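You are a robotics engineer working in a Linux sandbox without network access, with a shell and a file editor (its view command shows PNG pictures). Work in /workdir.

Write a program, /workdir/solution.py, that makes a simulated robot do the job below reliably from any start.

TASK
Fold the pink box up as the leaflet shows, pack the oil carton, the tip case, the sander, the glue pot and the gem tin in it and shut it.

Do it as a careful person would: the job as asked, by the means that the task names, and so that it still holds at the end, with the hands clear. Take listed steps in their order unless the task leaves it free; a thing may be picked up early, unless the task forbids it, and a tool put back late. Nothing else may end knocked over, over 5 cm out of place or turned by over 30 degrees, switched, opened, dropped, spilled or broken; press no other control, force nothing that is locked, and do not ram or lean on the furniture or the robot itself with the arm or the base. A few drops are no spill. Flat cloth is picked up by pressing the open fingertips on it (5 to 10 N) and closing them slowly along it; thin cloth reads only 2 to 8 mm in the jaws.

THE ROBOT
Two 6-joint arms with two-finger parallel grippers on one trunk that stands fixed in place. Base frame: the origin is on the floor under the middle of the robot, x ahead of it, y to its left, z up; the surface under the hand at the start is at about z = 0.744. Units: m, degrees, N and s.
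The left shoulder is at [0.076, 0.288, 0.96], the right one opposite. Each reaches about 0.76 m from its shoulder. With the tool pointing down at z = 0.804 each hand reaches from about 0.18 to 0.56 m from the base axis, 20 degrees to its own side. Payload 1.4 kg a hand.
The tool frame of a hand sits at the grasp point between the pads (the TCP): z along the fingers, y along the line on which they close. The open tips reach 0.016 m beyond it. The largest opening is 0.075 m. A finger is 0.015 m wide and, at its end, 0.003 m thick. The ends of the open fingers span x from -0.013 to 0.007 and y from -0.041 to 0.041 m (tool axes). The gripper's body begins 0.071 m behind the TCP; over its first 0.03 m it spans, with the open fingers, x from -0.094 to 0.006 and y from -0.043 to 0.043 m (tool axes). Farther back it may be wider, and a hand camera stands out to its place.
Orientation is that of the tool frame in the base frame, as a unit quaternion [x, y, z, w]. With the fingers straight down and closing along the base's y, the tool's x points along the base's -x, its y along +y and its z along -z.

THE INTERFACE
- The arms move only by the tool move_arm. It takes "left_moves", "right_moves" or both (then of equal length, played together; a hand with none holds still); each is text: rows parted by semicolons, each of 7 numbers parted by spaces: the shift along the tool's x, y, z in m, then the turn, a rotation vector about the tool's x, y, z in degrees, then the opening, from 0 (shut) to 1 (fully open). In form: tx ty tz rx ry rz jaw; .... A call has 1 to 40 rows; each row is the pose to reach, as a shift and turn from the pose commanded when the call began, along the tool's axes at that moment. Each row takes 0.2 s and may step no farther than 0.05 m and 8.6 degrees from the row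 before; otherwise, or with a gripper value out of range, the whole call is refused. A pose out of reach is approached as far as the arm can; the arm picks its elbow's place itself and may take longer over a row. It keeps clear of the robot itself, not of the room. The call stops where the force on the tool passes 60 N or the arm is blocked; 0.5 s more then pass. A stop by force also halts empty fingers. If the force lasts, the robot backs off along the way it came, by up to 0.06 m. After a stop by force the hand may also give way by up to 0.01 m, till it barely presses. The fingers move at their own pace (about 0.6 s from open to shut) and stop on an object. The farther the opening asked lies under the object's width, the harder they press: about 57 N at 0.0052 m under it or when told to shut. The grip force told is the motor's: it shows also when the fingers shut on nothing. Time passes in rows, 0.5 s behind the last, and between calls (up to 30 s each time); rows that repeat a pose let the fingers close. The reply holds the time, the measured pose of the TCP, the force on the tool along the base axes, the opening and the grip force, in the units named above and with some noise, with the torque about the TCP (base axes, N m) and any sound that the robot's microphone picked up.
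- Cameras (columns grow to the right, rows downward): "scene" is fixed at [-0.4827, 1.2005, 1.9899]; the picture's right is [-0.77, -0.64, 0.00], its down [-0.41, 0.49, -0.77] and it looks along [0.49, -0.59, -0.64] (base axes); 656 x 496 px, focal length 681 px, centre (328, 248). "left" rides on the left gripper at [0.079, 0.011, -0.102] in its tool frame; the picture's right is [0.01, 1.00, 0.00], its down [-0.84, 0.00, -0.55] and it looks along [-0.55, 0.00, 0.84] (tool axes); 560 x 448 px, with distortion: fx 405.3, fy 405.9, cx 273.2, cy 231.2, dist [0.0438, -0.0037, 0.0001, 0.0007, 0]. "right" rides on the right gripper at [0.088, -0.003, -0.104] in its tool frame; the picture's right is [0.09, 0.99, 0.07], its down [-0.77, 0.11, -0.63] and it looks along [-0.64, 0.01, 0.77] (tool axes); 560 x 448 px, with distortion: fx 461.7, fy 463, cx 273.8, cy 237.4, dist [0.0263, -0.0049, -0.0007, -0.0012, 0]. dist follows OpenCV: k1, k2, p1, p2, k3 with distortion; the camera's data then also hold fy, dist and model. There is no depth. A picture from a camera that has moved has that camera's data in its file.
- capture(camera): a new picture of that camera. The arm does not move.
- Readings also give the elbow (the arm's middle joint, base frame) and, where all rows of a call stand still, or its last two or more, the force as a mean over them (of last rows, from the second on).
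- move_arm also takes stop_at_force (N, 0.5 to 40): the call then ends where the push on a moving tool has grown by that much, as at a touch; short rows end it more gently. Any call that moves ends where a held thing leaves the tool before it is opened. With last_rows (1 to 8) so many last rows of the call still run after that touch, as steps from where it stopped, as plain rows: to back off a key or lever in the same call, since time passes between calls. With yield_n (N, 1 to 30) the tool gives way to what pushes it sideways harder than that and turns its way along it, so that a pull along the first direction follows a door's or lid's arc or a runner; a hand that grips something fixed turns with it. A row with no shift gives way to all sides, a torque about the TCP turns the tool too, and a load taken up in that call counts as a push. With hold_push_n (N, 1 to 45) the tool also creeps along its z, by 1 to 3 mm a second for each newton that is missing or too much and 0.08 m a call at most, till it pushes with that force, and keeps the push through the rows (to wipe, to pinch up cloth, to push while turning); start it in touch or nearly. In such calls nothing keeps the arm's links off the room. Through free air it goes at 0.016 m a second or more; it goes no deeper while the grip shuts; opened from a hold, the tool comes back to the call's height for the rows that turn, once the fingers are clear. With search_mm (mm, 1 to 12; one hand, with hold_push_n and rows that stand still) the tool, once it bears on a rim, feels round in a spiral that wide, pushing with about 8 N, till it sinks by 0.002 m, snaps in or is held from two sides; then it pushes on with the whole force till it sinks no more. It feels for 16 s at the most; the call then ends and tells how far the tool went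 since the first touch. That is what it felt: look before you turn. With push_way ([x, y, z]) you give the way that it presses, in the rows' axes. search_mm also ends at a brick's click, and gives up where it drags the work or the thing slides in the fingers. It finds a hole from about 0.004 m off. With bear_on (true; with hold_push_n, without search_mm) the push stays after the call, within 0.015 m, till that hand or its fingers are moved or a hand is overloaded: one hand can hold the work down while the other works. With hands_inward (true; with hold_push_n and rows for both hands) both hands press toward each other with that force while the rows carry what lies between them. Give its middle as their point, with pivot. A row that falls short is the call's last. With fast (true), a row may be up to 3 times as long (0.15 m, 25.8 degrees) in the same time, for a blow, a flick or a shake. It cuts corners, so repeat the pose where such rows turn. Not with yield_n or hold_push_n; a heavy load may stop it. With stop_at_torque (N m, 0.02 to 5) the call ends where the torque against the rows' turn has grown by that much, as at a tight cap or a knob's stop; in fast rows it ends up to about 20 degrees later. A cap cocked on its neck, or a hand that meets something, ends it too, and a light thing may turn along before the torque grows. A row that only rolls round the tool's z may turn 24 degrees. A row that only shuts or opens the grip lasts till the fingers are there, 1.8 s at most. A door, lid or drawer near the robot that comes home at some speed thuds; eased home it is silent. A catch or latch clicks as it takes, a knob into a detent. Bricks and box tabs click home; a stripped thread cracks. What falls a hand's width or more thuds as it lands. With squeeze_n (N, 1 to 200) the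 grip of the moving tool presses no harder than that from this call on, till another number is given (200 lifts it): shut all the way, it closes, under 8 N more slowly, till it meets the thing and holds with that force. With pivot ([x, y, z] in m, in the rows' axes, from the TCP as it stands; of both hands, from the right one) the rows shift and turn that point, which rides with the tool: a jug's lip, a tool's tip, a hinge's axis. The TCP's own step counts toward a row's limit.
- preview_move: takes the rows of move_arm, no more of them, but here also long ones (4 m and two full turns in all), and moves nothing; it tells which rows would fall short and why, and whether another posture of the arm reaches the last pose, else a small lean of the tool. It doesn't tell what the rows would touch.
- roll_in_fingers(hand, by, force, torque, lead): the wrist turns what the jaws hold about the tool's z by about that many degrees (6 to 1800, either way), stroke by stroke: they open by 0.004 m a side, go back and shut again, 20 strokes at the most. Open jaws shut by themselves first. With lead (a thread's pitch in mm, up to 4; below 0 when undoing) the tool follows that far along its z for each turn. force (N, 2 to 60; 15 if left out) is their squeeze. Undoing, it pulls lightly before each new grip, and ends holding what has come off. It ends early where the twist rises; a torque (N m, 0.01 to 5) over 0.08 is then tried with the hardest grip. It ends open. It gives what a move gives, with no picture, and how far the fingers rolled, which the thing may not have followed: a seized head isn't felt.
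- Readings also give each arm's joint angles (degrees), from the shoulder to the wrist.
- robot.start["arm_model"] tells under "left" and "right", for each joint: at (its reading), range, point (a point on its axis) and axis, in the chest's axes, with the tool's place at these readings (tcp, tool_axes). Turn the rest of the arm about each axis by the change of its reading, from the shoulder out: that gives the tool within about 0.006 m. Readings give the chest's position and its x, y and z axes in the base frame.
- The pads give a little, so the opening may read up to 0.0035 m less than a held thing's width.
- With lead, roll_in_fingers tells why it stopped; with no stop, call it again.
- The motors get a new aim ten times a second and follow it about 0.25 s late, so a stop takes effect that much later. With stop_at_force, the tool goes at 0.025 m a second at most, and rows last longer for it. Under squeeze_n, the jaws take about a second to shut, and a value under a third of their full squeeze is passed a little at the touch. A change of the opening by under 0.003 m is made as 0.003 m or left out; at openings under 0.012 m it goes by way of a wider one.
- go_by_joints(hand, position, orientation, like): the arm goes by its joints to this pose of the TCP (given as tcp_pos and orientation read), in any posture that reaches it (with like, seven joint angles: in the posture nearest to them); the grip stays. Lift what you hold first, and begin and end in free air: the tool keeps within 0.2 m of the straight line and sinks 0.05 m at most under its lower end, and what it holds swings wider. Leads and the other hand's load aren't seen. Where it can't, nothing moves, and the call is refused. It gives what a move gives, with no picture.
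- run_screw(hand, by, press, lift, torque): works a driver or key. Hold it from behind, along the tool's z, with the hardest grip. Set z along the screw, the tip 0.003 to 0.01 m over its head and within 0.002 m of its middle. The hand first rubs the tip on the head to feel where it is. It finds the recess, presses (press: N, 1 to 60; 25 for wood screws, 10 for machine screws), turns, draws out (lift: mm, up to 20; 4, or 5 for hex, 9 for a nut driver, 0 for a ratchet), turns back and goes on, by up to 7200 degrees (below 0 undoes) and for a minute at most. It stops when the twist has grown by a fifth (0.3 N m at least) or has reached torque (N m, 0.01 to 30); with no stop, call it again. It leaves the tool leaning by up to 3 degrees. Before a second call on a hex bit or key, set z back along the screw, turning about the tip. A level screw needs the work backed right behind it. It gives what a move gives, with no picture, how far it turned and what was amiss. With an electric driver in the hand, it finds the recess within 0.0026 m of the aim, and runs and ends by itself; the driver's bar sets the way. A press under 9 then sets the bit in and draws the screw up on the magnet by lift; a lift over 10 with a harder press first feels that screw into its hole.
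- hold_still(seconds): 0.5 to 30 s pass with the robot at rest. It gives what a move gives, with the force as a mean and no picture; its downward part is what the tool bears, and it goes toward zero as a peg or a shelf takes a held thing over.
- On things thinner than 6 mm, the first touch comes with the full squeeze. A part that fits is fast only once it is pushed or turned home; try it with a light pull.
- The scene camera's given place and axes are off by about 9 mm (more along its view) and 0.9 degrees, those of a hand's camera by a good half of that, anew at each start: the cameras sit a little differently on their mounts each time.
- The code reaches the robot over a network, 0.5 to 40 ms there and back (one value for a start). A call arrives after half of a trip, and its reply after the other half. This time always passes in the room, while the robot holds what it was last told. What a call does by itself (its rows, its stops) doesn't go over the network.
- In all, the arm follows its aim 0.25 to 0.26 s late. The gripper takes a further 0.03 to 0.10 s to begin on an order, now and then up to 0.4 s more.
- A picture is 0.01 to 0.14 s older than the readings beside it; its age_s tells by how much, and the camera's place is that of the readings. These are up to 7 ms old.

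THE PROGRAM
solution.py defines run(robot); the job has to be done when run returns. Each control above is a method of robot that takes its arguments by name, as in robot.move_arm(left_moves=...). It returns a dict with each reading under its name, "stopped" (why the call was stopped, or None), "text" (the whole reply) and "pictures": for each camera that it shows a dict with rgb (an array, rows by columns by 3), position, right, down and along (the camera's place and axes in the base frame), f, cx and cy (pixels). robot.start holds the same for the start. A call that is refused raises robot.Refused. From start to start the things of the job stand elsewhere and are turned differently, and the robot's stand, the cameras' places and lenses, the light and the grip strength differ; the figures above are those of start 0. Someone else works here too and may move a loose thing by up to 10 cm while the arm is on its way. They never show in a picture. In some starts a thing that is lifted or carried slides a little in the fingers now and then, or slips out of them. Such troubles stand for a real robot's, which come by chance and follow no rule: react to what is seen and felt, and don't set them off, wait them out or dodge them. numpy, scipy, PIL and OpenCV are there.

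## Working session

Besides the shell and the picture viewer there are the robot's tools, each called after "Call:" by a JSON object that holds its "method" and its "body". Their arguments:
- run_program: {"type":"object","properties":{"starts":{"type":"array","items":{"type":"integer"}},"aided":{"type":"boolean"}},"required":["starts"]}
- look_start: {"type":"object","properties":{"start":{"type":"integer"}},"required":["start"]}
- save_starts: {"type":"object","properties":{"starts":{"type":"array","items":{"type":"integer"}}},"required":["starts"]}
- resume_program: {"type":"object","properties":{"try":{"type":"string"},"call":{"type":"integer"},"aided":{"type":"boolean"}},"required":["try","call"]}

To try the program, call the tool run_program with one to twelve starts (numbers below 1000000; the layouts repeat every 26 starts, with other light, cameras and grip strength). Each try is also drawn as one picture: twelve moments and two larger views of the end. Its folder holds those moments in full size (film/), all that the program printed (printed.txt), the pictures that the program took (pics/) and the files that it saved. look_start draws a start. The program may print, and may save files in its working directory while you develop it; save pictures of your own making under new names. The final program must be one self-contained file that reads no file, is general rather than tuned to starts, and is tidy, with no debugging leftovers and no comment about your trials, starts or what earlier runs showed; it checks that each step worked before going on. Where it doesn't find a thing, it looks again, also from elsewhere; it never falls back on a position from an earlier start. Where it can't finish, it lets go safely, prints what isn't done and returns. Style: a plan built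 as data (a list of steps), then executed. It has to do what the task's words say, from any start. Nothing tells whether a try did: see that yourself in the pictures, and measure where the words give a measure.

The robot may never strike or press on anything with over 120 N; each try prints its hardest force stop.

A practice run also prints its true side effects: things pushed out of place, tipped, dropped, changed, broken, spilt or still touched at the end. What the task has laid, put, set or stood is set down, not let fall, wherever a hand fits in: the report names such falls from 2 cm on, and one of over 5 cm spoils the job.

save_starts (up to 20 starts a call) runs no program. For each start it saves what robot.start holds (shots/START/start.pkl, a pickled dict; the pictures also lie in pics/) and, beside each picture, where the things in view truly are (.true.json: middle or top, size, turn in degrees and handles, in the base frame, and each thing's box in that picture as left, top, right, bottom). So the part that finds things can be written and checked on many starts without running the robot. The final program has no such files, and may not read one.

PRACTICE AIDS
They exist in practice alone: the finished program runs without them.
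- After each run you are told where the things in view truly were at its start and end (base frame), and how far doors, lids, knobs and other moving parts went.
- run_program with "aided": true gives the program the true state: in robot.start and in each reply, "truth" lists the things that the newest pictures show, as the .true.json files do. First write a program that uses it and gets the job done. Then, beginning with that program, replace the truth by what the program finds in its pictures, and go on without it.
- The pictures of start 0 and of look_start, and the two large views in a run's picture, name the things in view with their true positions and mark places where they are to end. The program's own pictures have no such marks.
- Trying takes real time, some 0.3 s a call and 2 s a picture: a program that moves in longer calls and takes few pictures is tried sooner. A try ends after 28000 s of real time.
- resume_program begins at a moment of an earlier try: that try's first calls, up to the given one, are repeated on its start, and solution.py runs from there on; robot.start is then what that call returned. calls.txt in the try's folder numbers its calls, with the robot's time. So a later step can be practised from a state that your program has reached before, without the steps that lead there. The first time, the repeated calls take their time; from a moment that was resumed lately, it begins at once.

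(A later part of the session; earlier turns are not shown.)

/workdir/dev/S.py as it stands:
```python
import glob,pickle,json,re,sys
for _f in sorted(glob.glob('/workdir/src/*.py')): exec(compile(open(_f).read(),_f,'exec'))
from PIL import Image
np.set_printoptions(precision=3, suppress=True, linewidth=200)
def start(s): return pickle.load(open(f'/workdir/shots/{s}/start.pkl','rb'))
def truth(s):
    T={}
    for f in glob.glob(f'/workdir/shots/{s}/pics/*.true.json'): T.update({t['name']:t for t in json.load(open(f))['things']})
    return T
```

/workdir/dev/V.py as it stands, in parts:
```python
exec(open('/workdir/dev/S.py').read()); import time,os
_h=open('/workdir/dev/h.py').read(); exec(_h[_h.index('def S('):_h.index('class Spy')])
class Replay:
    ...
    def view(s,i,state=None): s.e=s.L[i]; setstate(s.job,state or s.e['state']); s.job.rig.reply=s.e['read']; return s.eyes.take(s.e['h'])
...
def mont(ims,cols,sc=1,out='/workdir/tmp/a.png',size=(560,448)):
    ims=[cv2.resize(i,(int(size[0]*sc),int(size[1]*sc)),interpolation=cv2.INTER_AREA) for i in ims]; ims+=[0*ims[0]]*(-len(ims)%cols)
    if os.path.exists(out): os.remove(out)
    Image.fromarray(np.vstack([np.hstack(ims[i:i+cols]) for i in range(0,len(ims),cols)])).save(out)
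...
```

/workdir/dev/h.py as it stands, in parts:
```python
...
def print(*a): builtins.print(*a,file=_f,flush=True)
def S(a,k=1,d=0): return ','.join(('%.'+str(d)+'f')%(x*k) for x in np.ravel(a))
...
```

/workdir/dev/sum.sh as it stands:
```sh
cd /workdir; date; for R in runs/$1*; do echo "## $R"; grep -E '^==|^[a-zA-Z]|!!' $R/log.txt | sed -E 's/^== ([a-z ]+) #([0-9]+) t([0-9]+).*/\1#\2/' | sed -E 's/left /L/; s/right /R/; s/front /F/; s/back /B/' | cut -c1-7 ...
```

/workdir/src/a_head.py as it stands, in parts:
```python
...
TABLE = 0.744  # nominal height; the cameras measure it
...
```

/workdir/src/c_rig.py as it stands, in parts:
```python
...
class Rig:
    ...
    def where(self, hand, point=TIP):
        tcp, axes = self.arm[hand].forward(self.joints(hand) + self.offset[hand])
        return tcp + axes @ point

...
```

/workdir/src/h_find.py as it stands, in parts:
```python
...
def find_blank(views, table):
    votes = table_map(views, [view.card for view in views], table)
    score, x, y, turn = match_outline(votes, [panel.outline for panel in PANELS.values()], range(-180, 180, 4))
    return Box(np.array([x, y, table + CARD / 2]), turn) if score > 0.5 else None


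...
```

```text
truly, at the start (base frame, m): pink box middle [0.443, 0.248, 0.735], turned -100.0 degrees; oil carton middle [0.475, 0.006, 0.753], turned 3.0 degrees; pink box inside top [0.445, 0.248, 0.737], turned -100.0 degrees; tip case middle [0.451, -0.056, 0.75], turned 158.0 degrees; sander middle [0.409, -0.113, 0.752], turned -175.0 degrees; glue pot middle [0.366, -0.218, 0.751], turned -100.0 degrees; gem tin middle [0.434, -0.16, 0.752], turned 41.0 degrees; pink box right front ear middle [0.321, 0.147, 0.735], turned to -0.0 degrees (shut 90.0, open 0.0); pink box right side middle [0.422, 0.129, 0.735], turned to 0.0 degrees (shut 90.0, open 0.0); pink box front wall middle [0.344, 0.266, 0.735], turned to -0.0 degrees (shut 90.0, open 0.0); pink box wall top middle [0.317, 0.27, 0.735], turned to -0.0 degrees (shut 90.0, open 0.0); pink box inner wall middle [0.29, 0.275, 0.735], turned to -0.0 degrees (shut 90.0, open 0.0); pink box right back ear middle [0.521, 0.112, 0.735], turned to 0.0 degrees (shut 90.0, open 0.0); pink box back wall middle [0.542, 0.231, 0.735], turned to -0.0 degrees (shut 90.0, open 0.0); pink box left front ear middle [0.363, 0.384, 0.735], turned to -0.0 degrees (shut 90.0, open 0.0); pink box left side middle [0.464, 0.367, 0.735], turned to 0.0 degrees (shut 90.0, open 0.0)
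truly, at the end (base frame, m): pink box middle [0.437, 0.247, 0.735], turned -100.0 degrees; oil carton middle [0.475, 0.006, 0.753], turned 3.0 degrees; pink box inside top [0.439, 0.246, 0.737], turned -100.0 degrees; tip case middle [0.451, -0.056, 0.75], turned 158.0 degrees; sander middle [0.409, -0.113, 0.752], turned -175.0 degrees; glue pot middle [0.366, -0.218, 0.751], turned -100.0 degrees; gem tin middle [0.434, -0.16, 0.752], turned 41.0 degrees; pink box right side middle [0.417, 0.134, 0.752], turned to 42.9 degrees (shut 90.0, open 0.0); pink box right front ear middle [0.317, 0.152, 0.752], turned to 0.0 degrees (shut 90.0, open 0.0); pink box front wall middle [0.338, 0.264, 0.735], turned to 0.0 degrees (shut 90.0, open 0.0); pink box wall top middle [0.311, 0.269, 0.735], turned to -0.0 degrees (shut 90.0, open 0.0); pink box inner wall middle [0.284, 0.273, 0.735], turned to -0.0 degrees (shut 90.0, open 0.0); pink box right back ear middle [0.516, 0.117, 0.752], turned to 0.0 degrees (shut 90.0, open 0.0); pink box left front ear middle [0.354, 0.366, 0.759], turned to -9.7 degrees (shut 90.0, open 0.0); kit goods board middle [0.435, -0.109, 0.738], turned -17.0 degrees; pink box left side middle [0.454, 0.344, 0.759], turned to 85.3 degrees (shut 90.0, open 0.0)
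truly, parts that move: pink box right front ear turns from 90 (shut) to 0 (open) degrees: -0 at the start, -0 to -0 on the way, 0 at the end; pink box right side turns from 90 (shut) to 0 (open) degrees: 0 at the start, 0 to 42.9 on the way, 42.9 at the end; pink box front wall turns from 90 (shut) to 0 (open) degrees: -0 at the start, -0 to -0 on the way, 0 at the end; pink box wall top turns from 90 (shut) to 0 (open) degrees: -0 at the start, -0 to -0 on the way, -0 at the end; pink box inner wall turns from 90 (shut) to 0 (open) degrees: -0 at the start, -0 to -0 on the way, -0 at the end; pink box right back ear turns from 90 (shut) to 0 (open) degrees: 0 at the start, 0 to 0 on the way, 0 at the end; pink box back wall turns from 90 (shut) to 0 (open) degrees: -0 at the start, -0 to -0 on the way, 0 at the end; pink box left front ear turns from 90 (shut) to 0 (open) degrees: -0 at the start, -24.3 to -0 on the way, -9.7 at the end

start 47: the program ran to its end; ended at 497 s after 341 calls; force stops 0; side effects: starter box front is still touched; starter box roll is still touched; starter box inner is still touched; picture: runs/116_start47/film.png
truly, at the start (base frame, m): pink box middle [0.35, 0.134, 0.748], turned -102.0 degrees; oil carton middle [0.406, -0.096, 0.764], turned -7.0 degrees; pink box inside top [0.352, 0.133, 0.749], turned -102.0 degrees; tip case middle [0.407, -0.158, 0.764], turned -146.0 degrees; sander middle [0.387, -0.217, 0.765], turned -27.0 degrees; glue pot middle [0.408, -0.293, 0.764], turned 178.0 degrees; gem tin middle [0.348, -0.339, 0.764], turned 11.0 degrees; kit goods board middle [0.399, -0.213, 0.751], turned -8.0 degrees; pink box right front ear middle [0.225, 0.037, 0.748], turned to -0.0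 degrees (shut 90.0, open 0.0); pink box right side middle [0.326, 0.016, 0.748], turned to 0.0 degrees (shut 90.0, open 0.0); pink box front wall middle [0.251, 0.154, 0.748], turned to -0.0 degrees (shut 90.0, open 0.0); pink box wall top middle [0.225, 0.16, 0.748], turned to -0.0 degrees (shut 90.0, open 0.0); pink box inner wall middle [0.198, 0.165, 0.748], turned to -0.0 degrees (shut 90.0, open 0.0); pink box right back ear middle [0.424, -0.005, 0.748], turned to 0.0 degrees (shut 90.0, open 0.0); pink box back wall middle [0.449, 0.113, 0.748], turned to -0.0 degrees (shut 90.0, open 0.0); pink box left front ear middle [0.274, 0.273, 0.748], turned to -0.0 degrees (shut 90.0, open 0.0)
truly, at the end (base frame, m): pink box middle [0.477, 0.122, 0.748], turned -90.0 degrees; pink box inside top [0.479, 0.122, 0.75], turned -90.0 degrees; gem tin middle [0.348, -0.339, 0.764], turned 11.0 degrees; pink box wall top middle [0.404, 0.122, 0.798], turned to 60.7 degrees (shut 90.0, open 0.0); pink box inner wall middle [0.407, 0.122, 0.776], turned to 118.8 degrees (shut 90.0, open 0.0); pink box front wall middle [0.401, 0.122, 0.772], turned to 90.5 degrees (shut 90.0, open 0.0); pink box right front ear middle [0.404, 0.054, 0.773], turned to 90.0 degrees (shut 90.0, open 0.0); pink box left side middle [0.477, 0.219, 0.772], turned to 88.4 degrees (shut 90.0, open 0.0); pink box right side middle [0.477, 0.025, 0.773], turned to 89.0 degrees (shut 90.0, open 0.0); pink box left back ear middle [0.55, 0.192, 0.773], turned to 91.2 degrees (shut 90.0, open 0.0); pink box right back ear middle [0.55, 0.052, 0.773], turned to 91.3 degrees (shut 90.0, open 0.0); pink box back wall middle [0.578, 0.122, 0.749], turned to -0.3 degrees (shut 90.0, open 0.0); pink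 box lid middle [0.674, 0.121, 0.748], turned to 0.1 degrees (shut 90.0, open 0.0); pink box left lid wing middle [0.677, 0.232, 0.748], turned to 0.5 degrees (shut 90.0, open 0.0); kit goods board middle [0.399, -0.213, 0.751], turned -8.0 degrees; pink box lid flap middle [0.765, 0.121, 0.748], turned to 0.0 degrees (shut 90.0, open 0.0)
truly, parts that move: pink box right front ear turns from 90 (shut) to 0 (open) degrees: -0 at the start, -17.6 to 172 on the way, 90 at the end; pink box right side turns from 90 (shut) to 0 (open) degrees: 0 at the start, 0 to 142.4 on the way, 89 at the end; pink box front wall turns from 90 (shut) to 0 (open) degrees: -0 at the start, -0 to 91.3 on the way, 90.5 at the end; pink box wall top turns from 90 (shut) to 0 (open) degrees: -0 at the start, -0 to 98 on the way, 60.7 at the end; pink box inner wall turns from 90 (shut) to 0 (open) degrees: -0 at the start, -0 to 119.4 on the way, 118.8 at the end; pink box right back ear turns from 90 (shut) to 0 (open) degrees: 0 at the start, -17.6 to 172 on the way, 91.3 at the end; pink box back wall turns from 90 (shut) to 0 (open) degrees: -0 at the start, -0.6 to 0.8 on the way, -0.3 at the end; pink box left front ear turns from 90 (shut) to 0 (open) degrees: -0 at the start, -22.6 to 172 on the way, 90 at the end

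start 49: the program ran to its end; ended at 527 s after 349 calls; force stops 0; side effects: starter box front is still touched; starter box roll is still touched; starter box inner is still touched; picture: runs/116_start49/film.png
truly, at the start (base frame, m): pink box middle [0.378, 0.195, 0.743], turned -90.0 degrees; oil carton middle [0.448, -0.096, 0.76], turned -19.0 degrees; pink box inside top [0.38, 0.195, 0.745], turned -90.0 degrees; tip case middle [0.476, -0.049, 0.759], turned 174.0 degrees; sander middle [0.483, 0.014, 0.76], turned 16.0 degrees; glue pot middle [0.426, -0.236, 0.759], turned 151.0 degrees; gem tin middle [0.474, -0.175, 0.76], turned -121.0 degrees; pink box front wall middle [0.278, 0.194, 0.743], turned to -0.0 degrees (shut 90.0, open 0.0); pink box wall top middle [0.25, 0.194, 0.743], turned to -0.0 degrees (shut 90.0, open 0.0); pink box right front ear middle [0.277, 0.073, 0.743], turned to -0.0 degrees (shut 90.0, open 0.0); pink box inner wall middle [0.223, 0.193, 0.743], turned to -0.0 degrees (shut 90.0, open 0.0); pink box right side middle [0.379, 0.074, 0.743], turned to 0.0 degrees (shut 90.0, open 0.0); pink box left front ear middle [0.275, 0.314, 0.743], turned to -0.0 degrees (shut 90.0, open 0.0); pink box back wall middle [0.479, 0.195, 0.743], turned to -0.0 degrees (shut 90.0, open 0.0); pink box left side middle [0.378, 0.315, 0.743], turned to 0.0 degrees (shut 90.0, open 0.0); pink box right back ear middle [0.48, 0.075, 0.743], turned to 0.0 degrees (shut 90.0, open 0.0)
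truly, at the end (base frame, m): pink box middle [0.443, 0.214, 0.743], turned -82.0 degrees; oil carton middle [0.448, -0.096, 0.76], turned -19.0 degrees; pink box inside top [0.444, 0.214, 0.745], turned -82.0 degrees; tip case middle [0.476, -0.049, 0.759], turned 174.0 degrees; sander middle [0.483, 0.014, 0.76], turned 16.0 degrees; glue pot middle [0.426, -0.236, 0.759], turned 151.0 degrees; pink box inner wall middle [0.373, 0.204, 0.768], turned to 97.0 degrees (shut 90.0, open 0.0); pink box front wall middle [0.367, 0.203, 0.767], turned to 89.8 degrees (shut 90.0, open 0.0); pink box wall top middle [0.37, 0.203, 0.792], turned to 83.5 degrees (shut 90.0, open 0.0); pink box right front ear middle [0.38, 0.136, 0.768], turned to 89.6 degrees (shut 90.0, open 0.0); pink box left side middle [0.429, 0.309, 0.767], turned to 90.7 degrees (shut 90.0, open 0.0); pink box right side middle [0.456, 0.118, 0.767], turned to 88.9 degrees (shut 90.0, open 0.0); pink box left back ear middle [0.505, 0.292, 0.767], turned to 91.4 degrees (shut 90.0, open 0.0); pink box back wall middle [0.542, 0.228, 0.743], turned to -0.1 degrees (shut 90.0, open 0.0); pink box lid middle [0.637, 0.241, 0.743], turned to 0.1 degrees (shut 90.0, open 0.0); pink box left lid wing middle [0.624, 0.351, 0.743], turned to 0.3 degrees (shut 90.0, open 0.0)
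truly, parts that move: pink box front wall turns from 90 (shut) to 0 (open) degrees: -0 at the start, -0.6 to 91.5 on the way, 89.8 at the end; pink box wall top turns from 90 (shut) to 0 (open) degrees: -0 at the start, -0 to 98.8 on the way, 83.5 at the end; pink box right front ear turns from 90 (shut) to 0 (open) degrees: -0 at the start, -24.3 to 172 on the way, 89.6 at the end; pink box inner wall turns from 90 (shut) to 0 (open) degrees: -0 at the start, -0 to 121.1 on the way, 97 at the end; pink box right side turns from 90 (shut) to 0 (open) degrees: 0 at the start, 0 to 144.9 on the way, 88.9 at the end; pink box left front ear turns from 90 (shut) to 0 (open) degrees: -0 at the start, -19.8 to 172 on the way, 89.6 at the end; pink box back wall turns from 90 (shut) to 0 (open) degrees: -0 at the start, -1.3 to 0.6 on the way, -0.1 at the end; pink box left side turns from 90 (shut) to 0 (open) degrees: 0 at the start, 0 to 143.2 on the way, 90.7 at the end

start 51: the program ran to its end; ended at 806 s after 560 calls; force stops 0; side effects: starter box roll is still touched; starter box inner is still touched; picture: runs/116_start51/film.png
truly, at the start (base frame, m): pink box middle [0.384, 0.107, 0.751], turned -110.0 degrees; oil carton middle [0.499, -0.302, 0.768], turned -154.0 degrees; pink box inside top [0.386, 0.107, 0.753], turned -110.0 degrees; tip case middle [0.487, -0.241, 0.766], turned -162.0 degrees; sander middle [0.462, -0.17, 0.767], turned -160.0 degrees; glue pot middle [0.554, -0.331, 0.768], turned 168.0 degrees; gem tin middle [0.534, -0.384, 0.767], turned 85.0 degrees; pink box right front ear middle [0.247, 0.028, 0.751], turned to -0.0 degrees (shut 90.0, open 0.0); pink box right side middle [0.344,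 -0.006, 0.751], turned to 0.0 degrees (shut 90.0, open 0.0); pink box front wall middle [0.289, 0.141, 0.751], turned to -0.0 degrees (shut 90.0, open 0.0); pink box wall top middle [0.263, 0.15, 0.751], turned to -0.0 degrees (shut 90.0, open 0.0); pink box inner wall middle [0.238, 0.159, 0.751], turned to -0.0 degrees (shut 90.0, open 0.0); pink box right back ear middle [0.438, -0.04, 0.751], turned to 0.0 degrees (shut 90.0, open 0.0); pink box back wall middle [0.479, 0.073, 0.751], turned to -0.0 degrees (shut 90.0, open 0.0); pink box left front ear middle [0.328, 0.255, 0.751], turned to -0.0 degrees (shut 90.0, open 0.0); pink box left side middle [0.425, 0.221, 0.751], turned to 0.0 degrees (shut 90.0, open 0.0)
truly, at the end (base frame, m): pink box middle [0.499, 0.022, 0.752], turned -99.0 degrees; pink box inside top [0.501, 0.021, 0.754], turned -99.0 degrees; sander middle [0.462, -0.17, 0.767], turned -160.0 degrees; pink box inner wall middle [0.422, 0.034, 0.799], turned to 94.0 degrees (shut 90.0, open 0.0); pink box front wall middle [0.411, 0.035, 0.772], turned to 59.5 degrees (shut 90.0, open 0.0); pink box right front ear middle [0.415, -0.034, 0.776], turned to 87.4 degrees (shut 90.0, open 0.0); pink box wall top middle [0.399, 0.037, 0.796], turned to 27.2 degrees (shut 90.0, open 0.0); pink box left front ear middle [0.437, 0.1, 0.775], turned to 89.2 degrees (shut 90.0, open 0.0); pink box left side middle [0.514, 0.117, 0.776], turned to 89.5 degrees (shut 90.0, open 0.0); pink box right side middle [0.485, -0.074, 0.776], turned to 89.4 degrees (shut 90.0, open 0.0); pink box left back ear middle [0.58, 0.08, 0.777], turned to 93.8 degrees (shut 90.0, open 0.0); pink box back wall middle [0.599, 0.006, 0.753], turned to -0.8 degrees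 (shut 90.0, open 0.0); pink box lid middle [0.693, -0.008, 0.752], turned to -0.0 degrees (shut 90.0, open 0.0); pink box left lid wing middle [0.713, 0.101, 0.752], turned to 1.3 degrees (shut 90.0, open 0.0); pink box right lid wing middle [0.68, -0.118, 0.752], turned to 0.3 degrees (shut 90.0, open 0.0); kit goods board middle [0.499, -0.281, 0.754], turned 24.0 degrees
truly, parts that move: pink box right front ear turns from 90 (shut) to 0 (open) degrees: -0 at the start, -20.2 to 172 on the way, 87.4 at the end; pink box right side turns from 90 (shut) to 0 (open) degrees: 0 at the start, 0 to 143.4 on the way, 89.4 at the end; pink box front wall turns from 90 (shut) to 0 (open) degrees: -0 at the start, -0.1 to 91.4 on the way, 59.5 at the end; pink box wall top turns from 90 (shut) to 0 (open) degrees: -0 at the start, -0.2 to 97.5 on the way, 27.2 at the end; pink box inner wall turns from 90 (shut) to 0 (open) degrees: -0 at the start, -0.1 to 129.3 on the way, 94 at the end; pink box right back ear turns from 90 (shut) to 0 (open) degrees: 0 at the start, -20.2 to 172 on the way, 91.6 at the end; pink box back wall turns from 90 (shut) to 0 (open) degrees: -0 at the start, -0.9 to 0.9 on the way, -0.8 at the end; pink box left front ear turns from 90 (shut) to 0 (open) degrees: -0 at the start, -18.8 to 172 on the way, 89.2 at the end

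start 27: the program ran to its end; ended at 585 s after 422 calls; force stops 0; side effects: starter box front is still touched; starter box roll is still touched; starter box inner is still touched; picture: runs/116_start27/film.png
truly, at the start (base frame, m): pink box middle [0.333, 0.212, 0.737], turned -83.0 degrees; oil carton middle [0.372, -0.28, 0.754], turned 167.0 degrees; pink box inside top [0.335, 0.212, 0.738], turned -83.0 degrees; tip case middle [0.372, -0.196, 0.753], turned 22.0 degrees; sander middle [0.341, -0.145, 0.754], turned 166.0 degrees; glue pot middle [0.308, -0.063, 0.753], turned 83.0 degrees; gem tin middle [0.335, -0.012, 0.753], turned -73.0 degrees; kit goods board middle [0.342, -0.15, 0.74], turned -167.0 degrees; pink box right side middle [0.348, 0.092, 0.737], turned to 0.0 degrees (shut 90.0, open 0.0); pink box right front ear middle [0.246, 0.079, 0.737], turned to -0.0 degrees (shut 90.0, open 0.0); pink box front wall middle [0.233, 0.199, 0.737], turned to -0.0 degrees (shut 90.0, open 0.0); pink box wall top middle [0.206, 0.196, 0.737], turned to -0.0 degrees (shut 90.0, open 0.0); pink box right back ear middle [0.447, 0.104, 0.737], turned to 0.0 degrees (shut 90.0, open 0.0); pink box inner wall middle [0.179, 0.192, 0.737], turned to 0.0 degrees (shut 90.0, open 0.0); pink box back wall middle [0.433, 0.224, 0.737], turned to -0.0 degrees (shut 90.0, open 0.0); pink box left side middle [0.318, 0.331, 0.737], turned to 0.0 degrees (shut 90.0, open 0.0)
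truly, at the end (base frame, m): pink box middle [0.485, 0.152, 0.737], turned -89.0 degrees; pink box inside top [0.487, 0.152, 0.738], turned -89.0 degrees; glue pot middle [0.308, -0.063, 0.753], turned 83.0 degrees; gem tin middle [0.335, -0.012, 0.753], turned -73.0 degrees; pink box right front ear middle [0.413, 0.083, 0.761], turned to 89.6 degrees (shut 90.0, open 0.0); pink box wall top middle [0.412, 0.15, 0.785], turned to 80.0 degrees (shut 90.0, open 0.0); pink box inner wall middle [0.415, 0.15, 0.762], turned to 100.4 degrees (shut 90.0, open 0.0); pink box front wall middle [0.409, 0.15, 0.761], turned to 89.9 degrees (shut 90.0, open 0.0); pink box left side middle [0.484, 0.248, 0.761], turned to 90.1 degrees (shut 90.0, open 0.0); pink box right side middle [0.487, 0.055, 0.761], turned to 88.8 degrees (shut 90.0, open 0.0); pink box left back ear middle [0.555, 0.222, 0.761], turned to 93.9 degrees (shut 90.0, open 0.0); pink box back wall middle [0.586, 0.153, 0.737], turned to -0.1 degrees (shut 90.0, open 0.0); pink box lid middle [0.681, 0.155, 0.737], turned to 0.1 degrees (shut 90.0, open 0.0); kit goods board middle [0.342, -0.15, 0.74], turned -167.0 degrees; pink box left lid wing middle [0.683, 0.265, 0.737], turned to 0.4 degrees (shut 90.0, open 0.0); pink box right lid wing middle [0.686, 0.045, 0.737], turned to 0.5 degrees (shut 90.0, open 0.0)
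truly, parts that move: pink box right side turns from 90 (shut) to 0 (open) degrees: 0 at the start, 0 to 142.3 on the way, 88.8 at the end; pink box right front ear turns from 90 (shut) to 0 (open) degrees: -0 at the start, -17.4 to 172 on the way, 89.6 at the end; pink box front wall turns from 90 (shut) to 0 (open) degrees: -0 at the start, -0.5 to 91.4 on the way, 89.9 at the end; pink box wall top turns from 90 (shut) to 0 (open) degrees: -0 at the start, -0.2 to 99.3 on the way, 80 at the end; pink box right back ear turns from 90 (shut) to 0 (open) degrees: 0 at the start, -17.4 to 172 on the way, 92.1 at the end; pink box inner wall turns from 90 (shut) to 0 (open) degrees: 0 at the start, 0 to 122.6 on the way, 100.4 at the end; pink box back wall turns from 90 (shut) to 0 (open) degrees: -0 at the start, -1.5 to 0.2 on the way, -0.1 at the end; pink box left side turns from 90 (shut) to 0 (open) degrees: 0 at the start, 0 to 144.7 on the way, 90.1 at the end

start 44: the program ran to its end; ended at 490 s after 328 calls; force stops 0; side effects: starter box front is still touched; starter box roll is still touched; starter box inner is still touched; picture: runs/116_start44/film.png
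truly, at the start (base frame, m): pink box middle [0.424, 0.254, 0.744], turned -100.0 degrees; oil carton middle [0.626, -0.046, 0.761], turned 86.0 degrees; pink box inside top [0.426, 0.253, 0.746], turned -100.0 degrees; tip case middle [0.578, -0.074, 0.76], turned -89.0 degrees; sander middle [0.507, -0.103, 0.761], turned -74.0 degrees; glue pot middle [0.402, -0.1, 0.761], turned -8.0 degrees; gem tin middle [0.463, -0.101, 0.761], turned -28.0 degrees; pink box right front ear middle [0.303, 0.152, 0.744], turned to -0.0 degrees (shut 90.0, open 0.0); pink box right side middle [0.404, 0.135, 0.744], turned to 0.0 degrees (shut 90.0, open 0.0); pink box front wall middle [0.325, 0.271, 0.744], turned to -0.0 degrees (shut 90.0, open 0.0); pink box wall top middle [0.298, 0.275, 0.744], turned to -0.0 degrees (shut 90.0, open 0.0); pink box inner wall middle [0.271, 0.28, 0.744], turned to -0.0 degrees (shut 90.0, open 0.0); kit goods board middle [0.515, -0.09, 0.748], turned -81.0 degrees; pink box right back ear middle [0.502, 0.118, 0.744], turned to 0.0 degrees (shut 90.0, open 0.0); pink box back wall middle [0.523, 0.237, 0.744], turned to -0.0 degrees (shut 90.0, open 0.0); pink box left front ear middle [0.344, 0.39, 0.744], turned to -0.0 degrees (shut 90.0, open 0.0)
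truly, at the end (base frame, m): pink box middle [0.427, 0.127, 0.744], turned -78.0 degrees; oil carton middle [0.626, -0.046, 0.761], turned 86.0 degrees; pink box inside top [0.429, 0.127, 0.746], turned -78.0 degrees; glue pot middle [0.402, -0.1, 0.761], turned -8.0 degrees; pink box inner wall middle [0.358, 0.112, 0.77], turned to 99.6 degrees (shut 90.0, open 0.0); pink box front wall middle [0.352, 0.111, 0.768], turned to 90.0 degrees (shut 90.0, open 0.0); pink box wall top middle [0.355, 0.112, 0.793], turned to 80.9 degrees (shut 90.0, open 0.0); pink box right front ear middle [0.369, 0.046, 0.769], turned to 89.6 degrees (shut 90.0, open 0.0); pink box left side middle [0.407, 0.222, 0.768], turned to 88.9 degrees (shut 90.0, open 0.0); pink box right side middle [0.447, 0.032, 0.768], turned to 89.1 degrees (shut 90.0, open 0.0); pink box left back ear middle [0.483, 0.21, 0.769], turned to 92.7 degrees (shut 90.0, open 0.0); pink box back wall middle [0.525, 0.148, 0.744], turned to -0.1 degrees (shut 90.0, open 0.0); kit goods board middle [0.515, -0.09, 0.748], turned -81.0 degrees; pink box lid middle [0.619, 0.168, 0.744], turned to 0.0 degrees (shut 90.0, open 0.0); pink box left lid wing middle [0.599, 0.276, 0.744], turned to 0.2 degrees (shut 90.0, open 0.0); pink box right lid wing middle [0.645, 0.06, 0.745], turned to 0.9 degrees (shut 90.0, open 0.0)
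truly, parts that move: pink box right front ear turns from 90 (shut) to 0 (open) degrees: -0 at the start, -24.7 to 172 on the way, 89.6 at the end; pink box right side turns from 90 (shut) to 0 (open) degrees: 0 at the start, 0 to 144.9 on the way, 89.1 at the end; pink box front wall turns from 90 (shut) to 0 (open) degrees: -0 at the start, -0.6 to 91.4 on the way, 90 at the end; pink box wall top turns from 90 (shut) to 0 (open) degrees: -0 at the start, -0 to 98.9 on the way, 80.9 at the end; pink box inner wall turns from 90 (shut) to 0 (open) degrees: -0 at the start, -0 to 117.9 on the way, 99.6 at the end; pink box right back ear turns from 90 (shut) to 0 (open) degrees: 0 at the start, -24.6 to 172 on the way, 91.6 at the end; pink box back wall turns from 90 (shut) to 0 (open) degrees: -0 at the start, -1.4 to 0.7 on the way, -0.1 at the end; pink box left front ear turns from 90 (shut) to 0 (open) degrees: -0 at the start, -24.5 to 172 on the way, 89.6 at the end
```

```bash
cd /workdir; bash dev/sum.sh 116
```

```text
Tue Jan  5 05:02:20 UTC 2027
## runs/116_start27
blank#0;right#41;2 right: the hands find no room;Lside#142;Rside#179;RFear#194;RBear#226;LFear#259;LBear#291;Fwall#336;!! 422 heard: click, click;AttributeError: 'numpy.float64' object has no attribute 'at';

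## runs/116_start34
blank#0;right#41;6 right: the hands find no room;GAVE UP right;end#230;

## runs/116_start35
blank#0;right#41;right: the box is not to be made out;GAVE UP right;end#419;

## runs/116_start36
blank#0;7 blank: the blank's outline is unclear;GAVE UP blank;end#231;

## runs/116_start38
blank#0;right#41;Lside#58;Rside#90;RFear#105;RBear#138;LFear#170;LBear#202;Fwall#234;!! 293 heard: click, click;AttributeError: 'numpy.float64' object has no attribute 'at';

## runs/116_start39
blank#0;7 blank: the hands find no room;GAVE UP blank;end#125;

## runs/116_start40
blank#0;right#41;Lside#58;Rside#90;RFear#105;RBear#153;LFear#187;LBear#231;Fwall#263;7 Fwall: the hands find no room;GAVE UP Fwall;end#494;

## runs/116_start42
blank#0;right#41;Lside#81;Rside#113;GAVE UP Rside;end#224;

## runs/116_start44
blank#0;right#41;Lside#59;Rside#91;RFear#130;RBear#179;LFear#212;LBear#244;Fwall#276;!! 322 heard: click, click;!! 328 heard: click, click;AttributeError: 'numpy.float64' object has no attribute 'at';

## runs/116_start47
blank#0;right#41;Lside#60;Rside#92;RFear#107;RBear#153;LFear#186;LBear#218;Fwall#250;AttributeError: 'numpy.float64' object has no attribute 'at';

## runs/116_start49
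blank#0;right#41;Lside#60;Rside#102;RFear#117;RBear#162;!! 176 stopped in row 9 (Lhand): the arm was blocked (arm near the other ;RBear: stopped in row 9 (Lhand): the arm was blocked (arm near the other ar;LFear#206;LBear#254;Fwall#286;!! 349 heard: click, click;AttributeError: 'numpy.float64' object has no attribute 'at';

## runs/116_start51
blank#0;right#41;Lside#58;Rside#90;RFear#105;RBear#137;LFear#170;LBear#202;Fwall#234;6 Fwall: the hands find no room;AttributeError: 'numpy.float64' object has no attribute 'at';
```

```bash
cd /workdir; python3 - <<'E'
s=open('dev/h.py').read()
s=s.replace("print('    settle',S(r[-1].at-aims[-1].at,1000),'e',S(rig.where(hand,aims[-1].point)-aims[-1].at,1000),'\\\\')","print('    settle',S(rig.aim[hand].at-aims[-1].at,1000),'e',S(-r,1000),'\\\\')")
open('dev/h.py','w').write(s)
E
grep -c 'S(-r,1000)' dev/h.py; for s in 34 35 36 39; do echo "## $s"; cut -c1-150 runs/116_start$s/log.txt | head -$([ $s = 35 ] && echo 22 || echo 15) | tail -n +2; done; echo '## 42'; sed -n '/== right side/,$p' runs/116_start42/log.txt | cut -c1-150 | head -10; for s in 40 51; do echo "## $s";  sed -n '/== front wall/,$p' runs/116_start$s/log.txt | cut -c1-150 | head -16; done
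```

```text
1
## 34
  survey v16 0.82 (400,227,11) d 9,-2,-3,-0.5 
  survey v22 0.87 (399,226,10) d 8,-3,-4,-0.5 
  look v25 0.85 (396,226,11) d 5,-3,-2,-0.3 
== right #41 t32 cpu9
 > catch_side #41
  shift to 360,260 11
  look v28 0.81 (395,227,11) d 5,-3,-2,-0.4 
  .stand right -,5.5,-,0.3,0.0,1.1,0.0,-,5.6 rej0 7s
  glance v31 0.95 (395,229,11) d 5,-1,-3,-0.4 
  glance v34 0.94 (395,229,10) d 5,-1,-4,-0.6 
  glance v37 0.95 (395,230,10) d 5,-0,-4,-0.6 
  glance v40 0.94 (395,230,10) d 5,-0,-4,-0.6 
  glance v43 0.91 (395,229,10) d 5,-1,-4,-0.7 
  look v46 0.83 (395,227,11) d 5,-3,-4,-0.4 
## 35
  survey v16 0.65 (441,124,-3) d 6,13,-2,0.3 
  survey v22 0.78 (439,124,-3) d 4,13,-6,0.4 
  look v25 0.70 (437,125,-2) d 2,14,-4,0.5 
== right #41 t30 cpu9
 > catch_side #41
  shift to 360,240 -2
  look v28 0.64 (343,253,-2) d 0,13,-4,1.0 
  .stand right -,-,-,-,-,2.2,-,-,-,0.1,0.0,3.5,0.0,-,1.8 rej12 12s
  glance v31 0.66 (344,252,-2) d 1,12,-5,0.9 
  glance v34 0.72 (343,235,-0) d 1,15,-5,0.5 
  glance v37 0.70 (342,232,-0) d 0,15,-5,0.8 
  glance v40 0.66 (341,231,-0) d -1,16,-5,0.9 
  glance v43 0.68 (340,230,0) d -2,16,-5,0.2 
  look v46 0.29 (343,216,5) d 3,-13,-5,7.3 RS=-21/0
  look v49 0.50 (341,237,0) d 1,8,-5,2.2 RS=-6/0
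 > catch_side #104
  .stand right -,1.3,-,1.7,-,-,-,4.2,-,2.2 rej2 9s
  glance v52 0.63 (340,244,-1) d 0,15,-5,1.3 RS=-1/0
  glance v55 0.59 (340,236,-1) d 0,16,-4,0.5 
  glance v58 0.54 (340,234,-0) d 0,16,-4,0.6 
  glance v61 0.58 (340,232,-0) d -0,16,-4,0.8 
## 36
  survey v16 0.32 (539,181,-172) d 159,28,-4,176.6 
blank: the blank's outline is unclear
  survey v32 0.31 (531,186,-173) d 151,33,-10,176.4 
blank: the blank's outline is unclear
  survey v48 0.31 (533,185,-173) d 153,32,-9,176.4 
blank: the blank's outline is unclear
  survey v64 0.30 (532,186,-173) d 152,33,-10,176.2 
blank: the blank's outline is unclear
  survey v80 0.30 (528,183,-173) d 148,30,-9,176.0 
blank: the blank's outline is unclear
  survey v96 0.30 (528,187,-173) d 148,34,-10,176.1 
blank: the blank's outline is unclear
  survey v112 0.31 (531,185,-173) d 151,32,-10,176.3 
blank: the blank's outline is unclear
## 39
blank: the hands find no room
blank: the hands find no room
blank: the hands find no room
blank: the hands find no room
blank: the hands find no room
blank: the hands find no room
blank: the hands find no room
GAVE UP blank
== end #125 t81 cpu11
## 42
== right side #113 t141 cpu20
 > sweep_side #113
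  .stand right -,0.0 rej0 1s
  glance v61 0.90 (433,251,-10) d -4,5,2,0.4 
  look v64 0.90 (433,251,-10) d -4,5,1,0.4 RS=33/42 RFE=3/0 RBE=6/0
 > sweep_side #128
  .stand right -,0.0 rej0 1s
  glance v67 0.86 (432,250,-9) d -5,4,1,0.5 RS=29/42
  look v70 0.88 (433,251,-10) d -4,4,1,0.3 RS=33/42 RBE=10/0
 > sweep_side #143
## 40
== front wall #263 t386 cpu31
 > front #263
  .stand right 0.2,0.2 rej0 1s
  glance v115 0.80 (419,64,10) d -8,-1,2,-0.0 LS=87/90 RS=82/83
  look v118 0.79 (420,71,10) d -9,-2,2,0.1 LS=85/85 FW=37/37 WT=-13/1 IW=17/1
 > front #280
  .stand right 0.6,0.2 rej1 1s
  glance v121 0.79 (421,74,10) d -8,-0,2,0.0 LS=87/90
front wall: the hands find no room
  look v124 0.82 (415,58,13) d -9,-2,2,-0.3 LS=87/87 RS=86/87 LFE=90/88 RFE=95/88 FW=51/53 WT=52/51 IW=64/66
 > front #314
  .stand right 0.3,0.2 rej0 1s
  glance v127 0.75 (415,59,13) d -9,-2,2,-0.4 LS=90/89 IW=67/66
front wall: the hands find no room
  look v130 0.81 (402,44,14) d -8,-1,2,-0.3 WT=84/49 IW=30/68
 > front #342
## 51
== front wall #234 t366 cpu30
 > front #234
  .stand left 0.3,- rej0 0s
  glance v106 0.91 (376,104,-20) d -7,-1,1,0.2 RS=86/90 RFE=90/92
  look v109 0.83 (380,94,-20) d -8,-1,1,-0.5 RS=85/85 FW=30/35 WT=7/1 IW=8/1
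 > front #250
  shift to 460,60 -10
  look v112 0.80 (456,60,-10) d -8,-1,1,-0.8 RFE=94/92 WT=4/1 IW=5/1
  .stand right 4.5,-,0.3,0.3,0.0,-,-,0.0,0.0,0.3,0.3 rej2 4s
  glance v115 0.72 (455,60,-10) d -9,-2,1,-0.2 LS=88/89 FW=34/35
front wall: the hands find no room
  look v118 0.80 (434,40,-6) d -8,-1,1,-0.5 LFE=91/87 RFE=94/87 FW=53/53 WT=46/49 IW=68/68
 > front #317
  .stand left 0.3,0.3 rej0 1s
  glance v121 0.76 (433,39,-6) d -8,-0,2,-0.2 LS=86/86 RS=91/90 WT=43/49 IW=73/67
front wall: the hands find no room
```

```bash
cd /workdir; cat > tmp/i1.py <<'E'
exec(open('/workdir/dev/V.py').read())
ims=[]
for run,idx in (('116_start36',(0,1,2,4)),('116_start39',(0,1,2,4)),('116_start35',(0,22,23,28))):
    R=Replay(run)
    for i in idx:
        v=R.view(i); im=v.rgb.copy(); c=cv2.findContours(np.uint8(v.card>0.3),cv2.RETR_LIST,cv2.CHAIN_APPROX_SIMPLE)[0]; cv2.drawContours(im,c,-1,(0,0,255),1); ims.append(im)
    if '39' in run:
        V=[R.view(i) for i in range(7)]; b=find_blank(V,TABLE); print(b and (b.origin,b.turn), [ (e['n'],e['h']) for e in R.L[:9]],{k:b.shift for k,b in R.job.planner.obstacles.items()})
mont(ims,4,0.7)
E
python3 tmp/i1.py; sed -n '1,/def scan/p' src/g_eyes.py
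```

```text
(array([ 0.83 , -0.432,  0.745]), 116) [(1, 'scene'), (4, 'left'), (5, 'right'), (6, 'scene'), (9, 'left'), (10, 'right'), (11, 'scene'), (18, 'scene'), (21, 'left')] {'leaflet': array([0.636, 0.472, 0.744]), "leaflet's foot": array([0.636, 0.472, 0.744])}


def screws(axes, points):
    """Motions that turn about these axes, as shift of the origin and turn."""
    return np.c_[np.cross(points, axes), axes]


class Eyes:
    """Takes pictures and fits the box to them. Each fit also improves what is known of the cameras.

    A camera's errors: six joint offsets (rad), shift (m) and turn (rad) on its mount, shift of
    the arm's foot, and the width (pixels) by which pink bleeds over an edge."""

    CAMERAS = (*HANDS, "scene")
    ENOUGH = 0.45  # share of the edges that a good fit explains
    HAND_ERRORS = np.r_[0.015, 0.02, 0.02, 0.035, 0.035, 0.035, [0.004] * 3, [0.006] * 3, [0.004] * 3, 0.5]
    SCENE_ERRORS = np.r_[[0.001] * 6, [0.008] * 3, [0.01] * 3, [0.001] * 3, 0.5]
    JITTER = np.r_[0.0015, 0.002, 0.002, 0.004, 0.004, 0.004, [0.0003] * 3, [0.0005] * 6, 0.3]  # anew in each picture

    def __init__(self, rig):
        self.rig, self.mount = rig, {}
        for camera in self.CAMERAS:
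            picture = rig.robot.start["pictures"][camera]
            place, axes = rig.reading(camera) if camera in HANDS else (np.zeros(3), np.eye(3))
            lens = unrotvec(rotvec(np.array([picture["right"], picture["down"], picture["along"]]).T))
            self.mount[camera] = (picture["position"] - place) @ axes, axes.T @ lens
        self.known = np.r_[np.zeros(48), TABLE]  # the cameras' errors, then the table's height
        self.weights = np.diag(np.r_[self.HAND_ERRORS, self.HAND_ERRORS, self.SCENE_ERRORS, 0.008] ** -2)
        self.level = {}  # for each camera, the pinkness that parts card from table

    def errors(self, camera):
        return slice(16 * self.CAMERAS.index(camera), 16 * self.CAMERAS.index(camera) + 16)

    def seat(self, view, errors):
        """Give a view the pose that these errors mean; return the motion that each of them makes."""
        place, axes, joints = np.zeros(3), np.eye(3), np.zeros((6, 6))
        if view.camera in HANDS:
            arm, q = self.rig.arm[view.camera], view.q + np.degrees(errors[:6])
            (place, axes), joints = arm.forward(q), screws(*arm.hinges(q))
            place = place - arm.shift
        shift, turn = self.mount[view.camera]
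        view.place, view.axes = place + errors[12:15] + axes @ (shift + errors[6:9]), axes @ unrotvec(errors[9:12]) @ turn
        return np.vstack([joints, np.c_[axes.T, np.zeros((3, 3))], screws(axes.T, view.place), np.eye(3, 6)])

    def take(self, camera):
        rig = self.rig
        picture = rig.robot.capture(camera=camera)["pictures"][camera]
        view = View(camera, picture, rig.joints(camera) if camera in HANDS else None)
        self.seat(view, self.known[self.errors(camera)])
        for h in HANDS:
            view.hide(rig.arm[h].balls(rig.joints(h) + rig.offset[h], rig.gap(h) / OPENING))
        self.tint(view)
        return view

    def tint(self, view):
        """Mark a view's pixels from 1 for card to -1 for anything else."""
        level = self.level.get(view.camera)
        if level is None:
            x, y = grid(np.arange(0.3, 0.8, 0.01), np.arange(-0.4, 0.5, 0.01))
            pixels = view.pixels(np.c_[x, y, np.full(len(x), self.known[-1])])
            values = view.sample(view.pink, pixels)[view.sample(view.free, pixels) > 0]
            level = np.percentile(values, 20) + 0.06 if len(values) else 0.06
        view.card = np.clip((view.pink - level) / 0.06, -1, 1).astype(np.float32)

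    def see_fingertips(self, hand, views):
        """Correct a camera's seat by where its pictures show the tips of the open fingers."""
        view, mount = copy(views[0]), slice(self.errors(hand).start + 6, self.errors(hand).start + 12)
        brightest = np.exp(np.max([v.logs.mean(2) for v in views], 0))

        def expected(errors, z=0.016):
            view.place, view.axes = self.mount[hand][0] + errors[:3], unrotvec(errors[3:]) @ self.mount[hand][1]
            return view.pixels(np.array([[0.0055, side * 0.0397, z] for side in (1, -1)]))

        seen, span = [], np.arange(-40, 40, 0.5)
        for at, root in zip(expected(self.known[mount]), expected(self.known[mount], 0)):
            window = at + span[:, None, None] * unit(at - root) + span[:, None] * (unit(at - root) @ [[0, 1], [-1, 0]])
            shades = view.sample(brightest, window, 1)
            parts = cv2.connectedComponents(np.uint8(shades < np.percentile(shades, [1, 70]).mean()))[1]
            finger = parts == np.bincount(parts[0], parts[0] > 0).argmax()
            top = np.flatnonzero(finger.sum(1) > 2).max(initial=0)
            if not (6 < top < len(span) - 3 and 0 < finger[top - 6].sum() < 36):
                return
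            seen += list(window[top, round(np.flatnonzero(finger[top - 6]).mean())])
        rows = np.zeros((4, len(self.known)))
        rows[:, mount] = approx_fprime(self.known[mount], lambda errors: expected(errors).ravel(), 1e-5)
        self.weights += rows.T @ rows
        self.known += np.linalg.solve(self.weights, rows.T @ (seen - expected(self.known[mount]).ravel()))

    def learn_levels(self, views, box):
        for camera in {view.camera for view in views}:
            inside, outside = [], []
            for view in (view for view in views if view.camera == camera):
                near = cv2.blur((view.render(box) > 0).astype(np.float32), (9, 9))
                around = cv2.dilate(near, np.ones((25, 25))) > 0.01
                inside += list(view.pink[(near > 0.99) & (view.free > 0)][::7])
                outside += list(view.pink[around & (near < 0.01) & (view.free > 0)][::3])
            if min(len(inside), len(outside)) > 200:
                self.level[camera] = 0.55 * np.percentile(inside, 25) + 0.45 * np.percentile(outside, 70)

    @staticmethod
    def likeliest(views, boxes):
        """The box that agrees best with the views; without good reason, the creases stay as in the first."""
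        return max(boxes, key=lambda box: sum(view.agreement(box) for view in views)
                   - sum(abs(box.angles[name] - boxes[0].angles[name]) for name in PANELS) / 2)

    def scan(self, views, box, *names):
```

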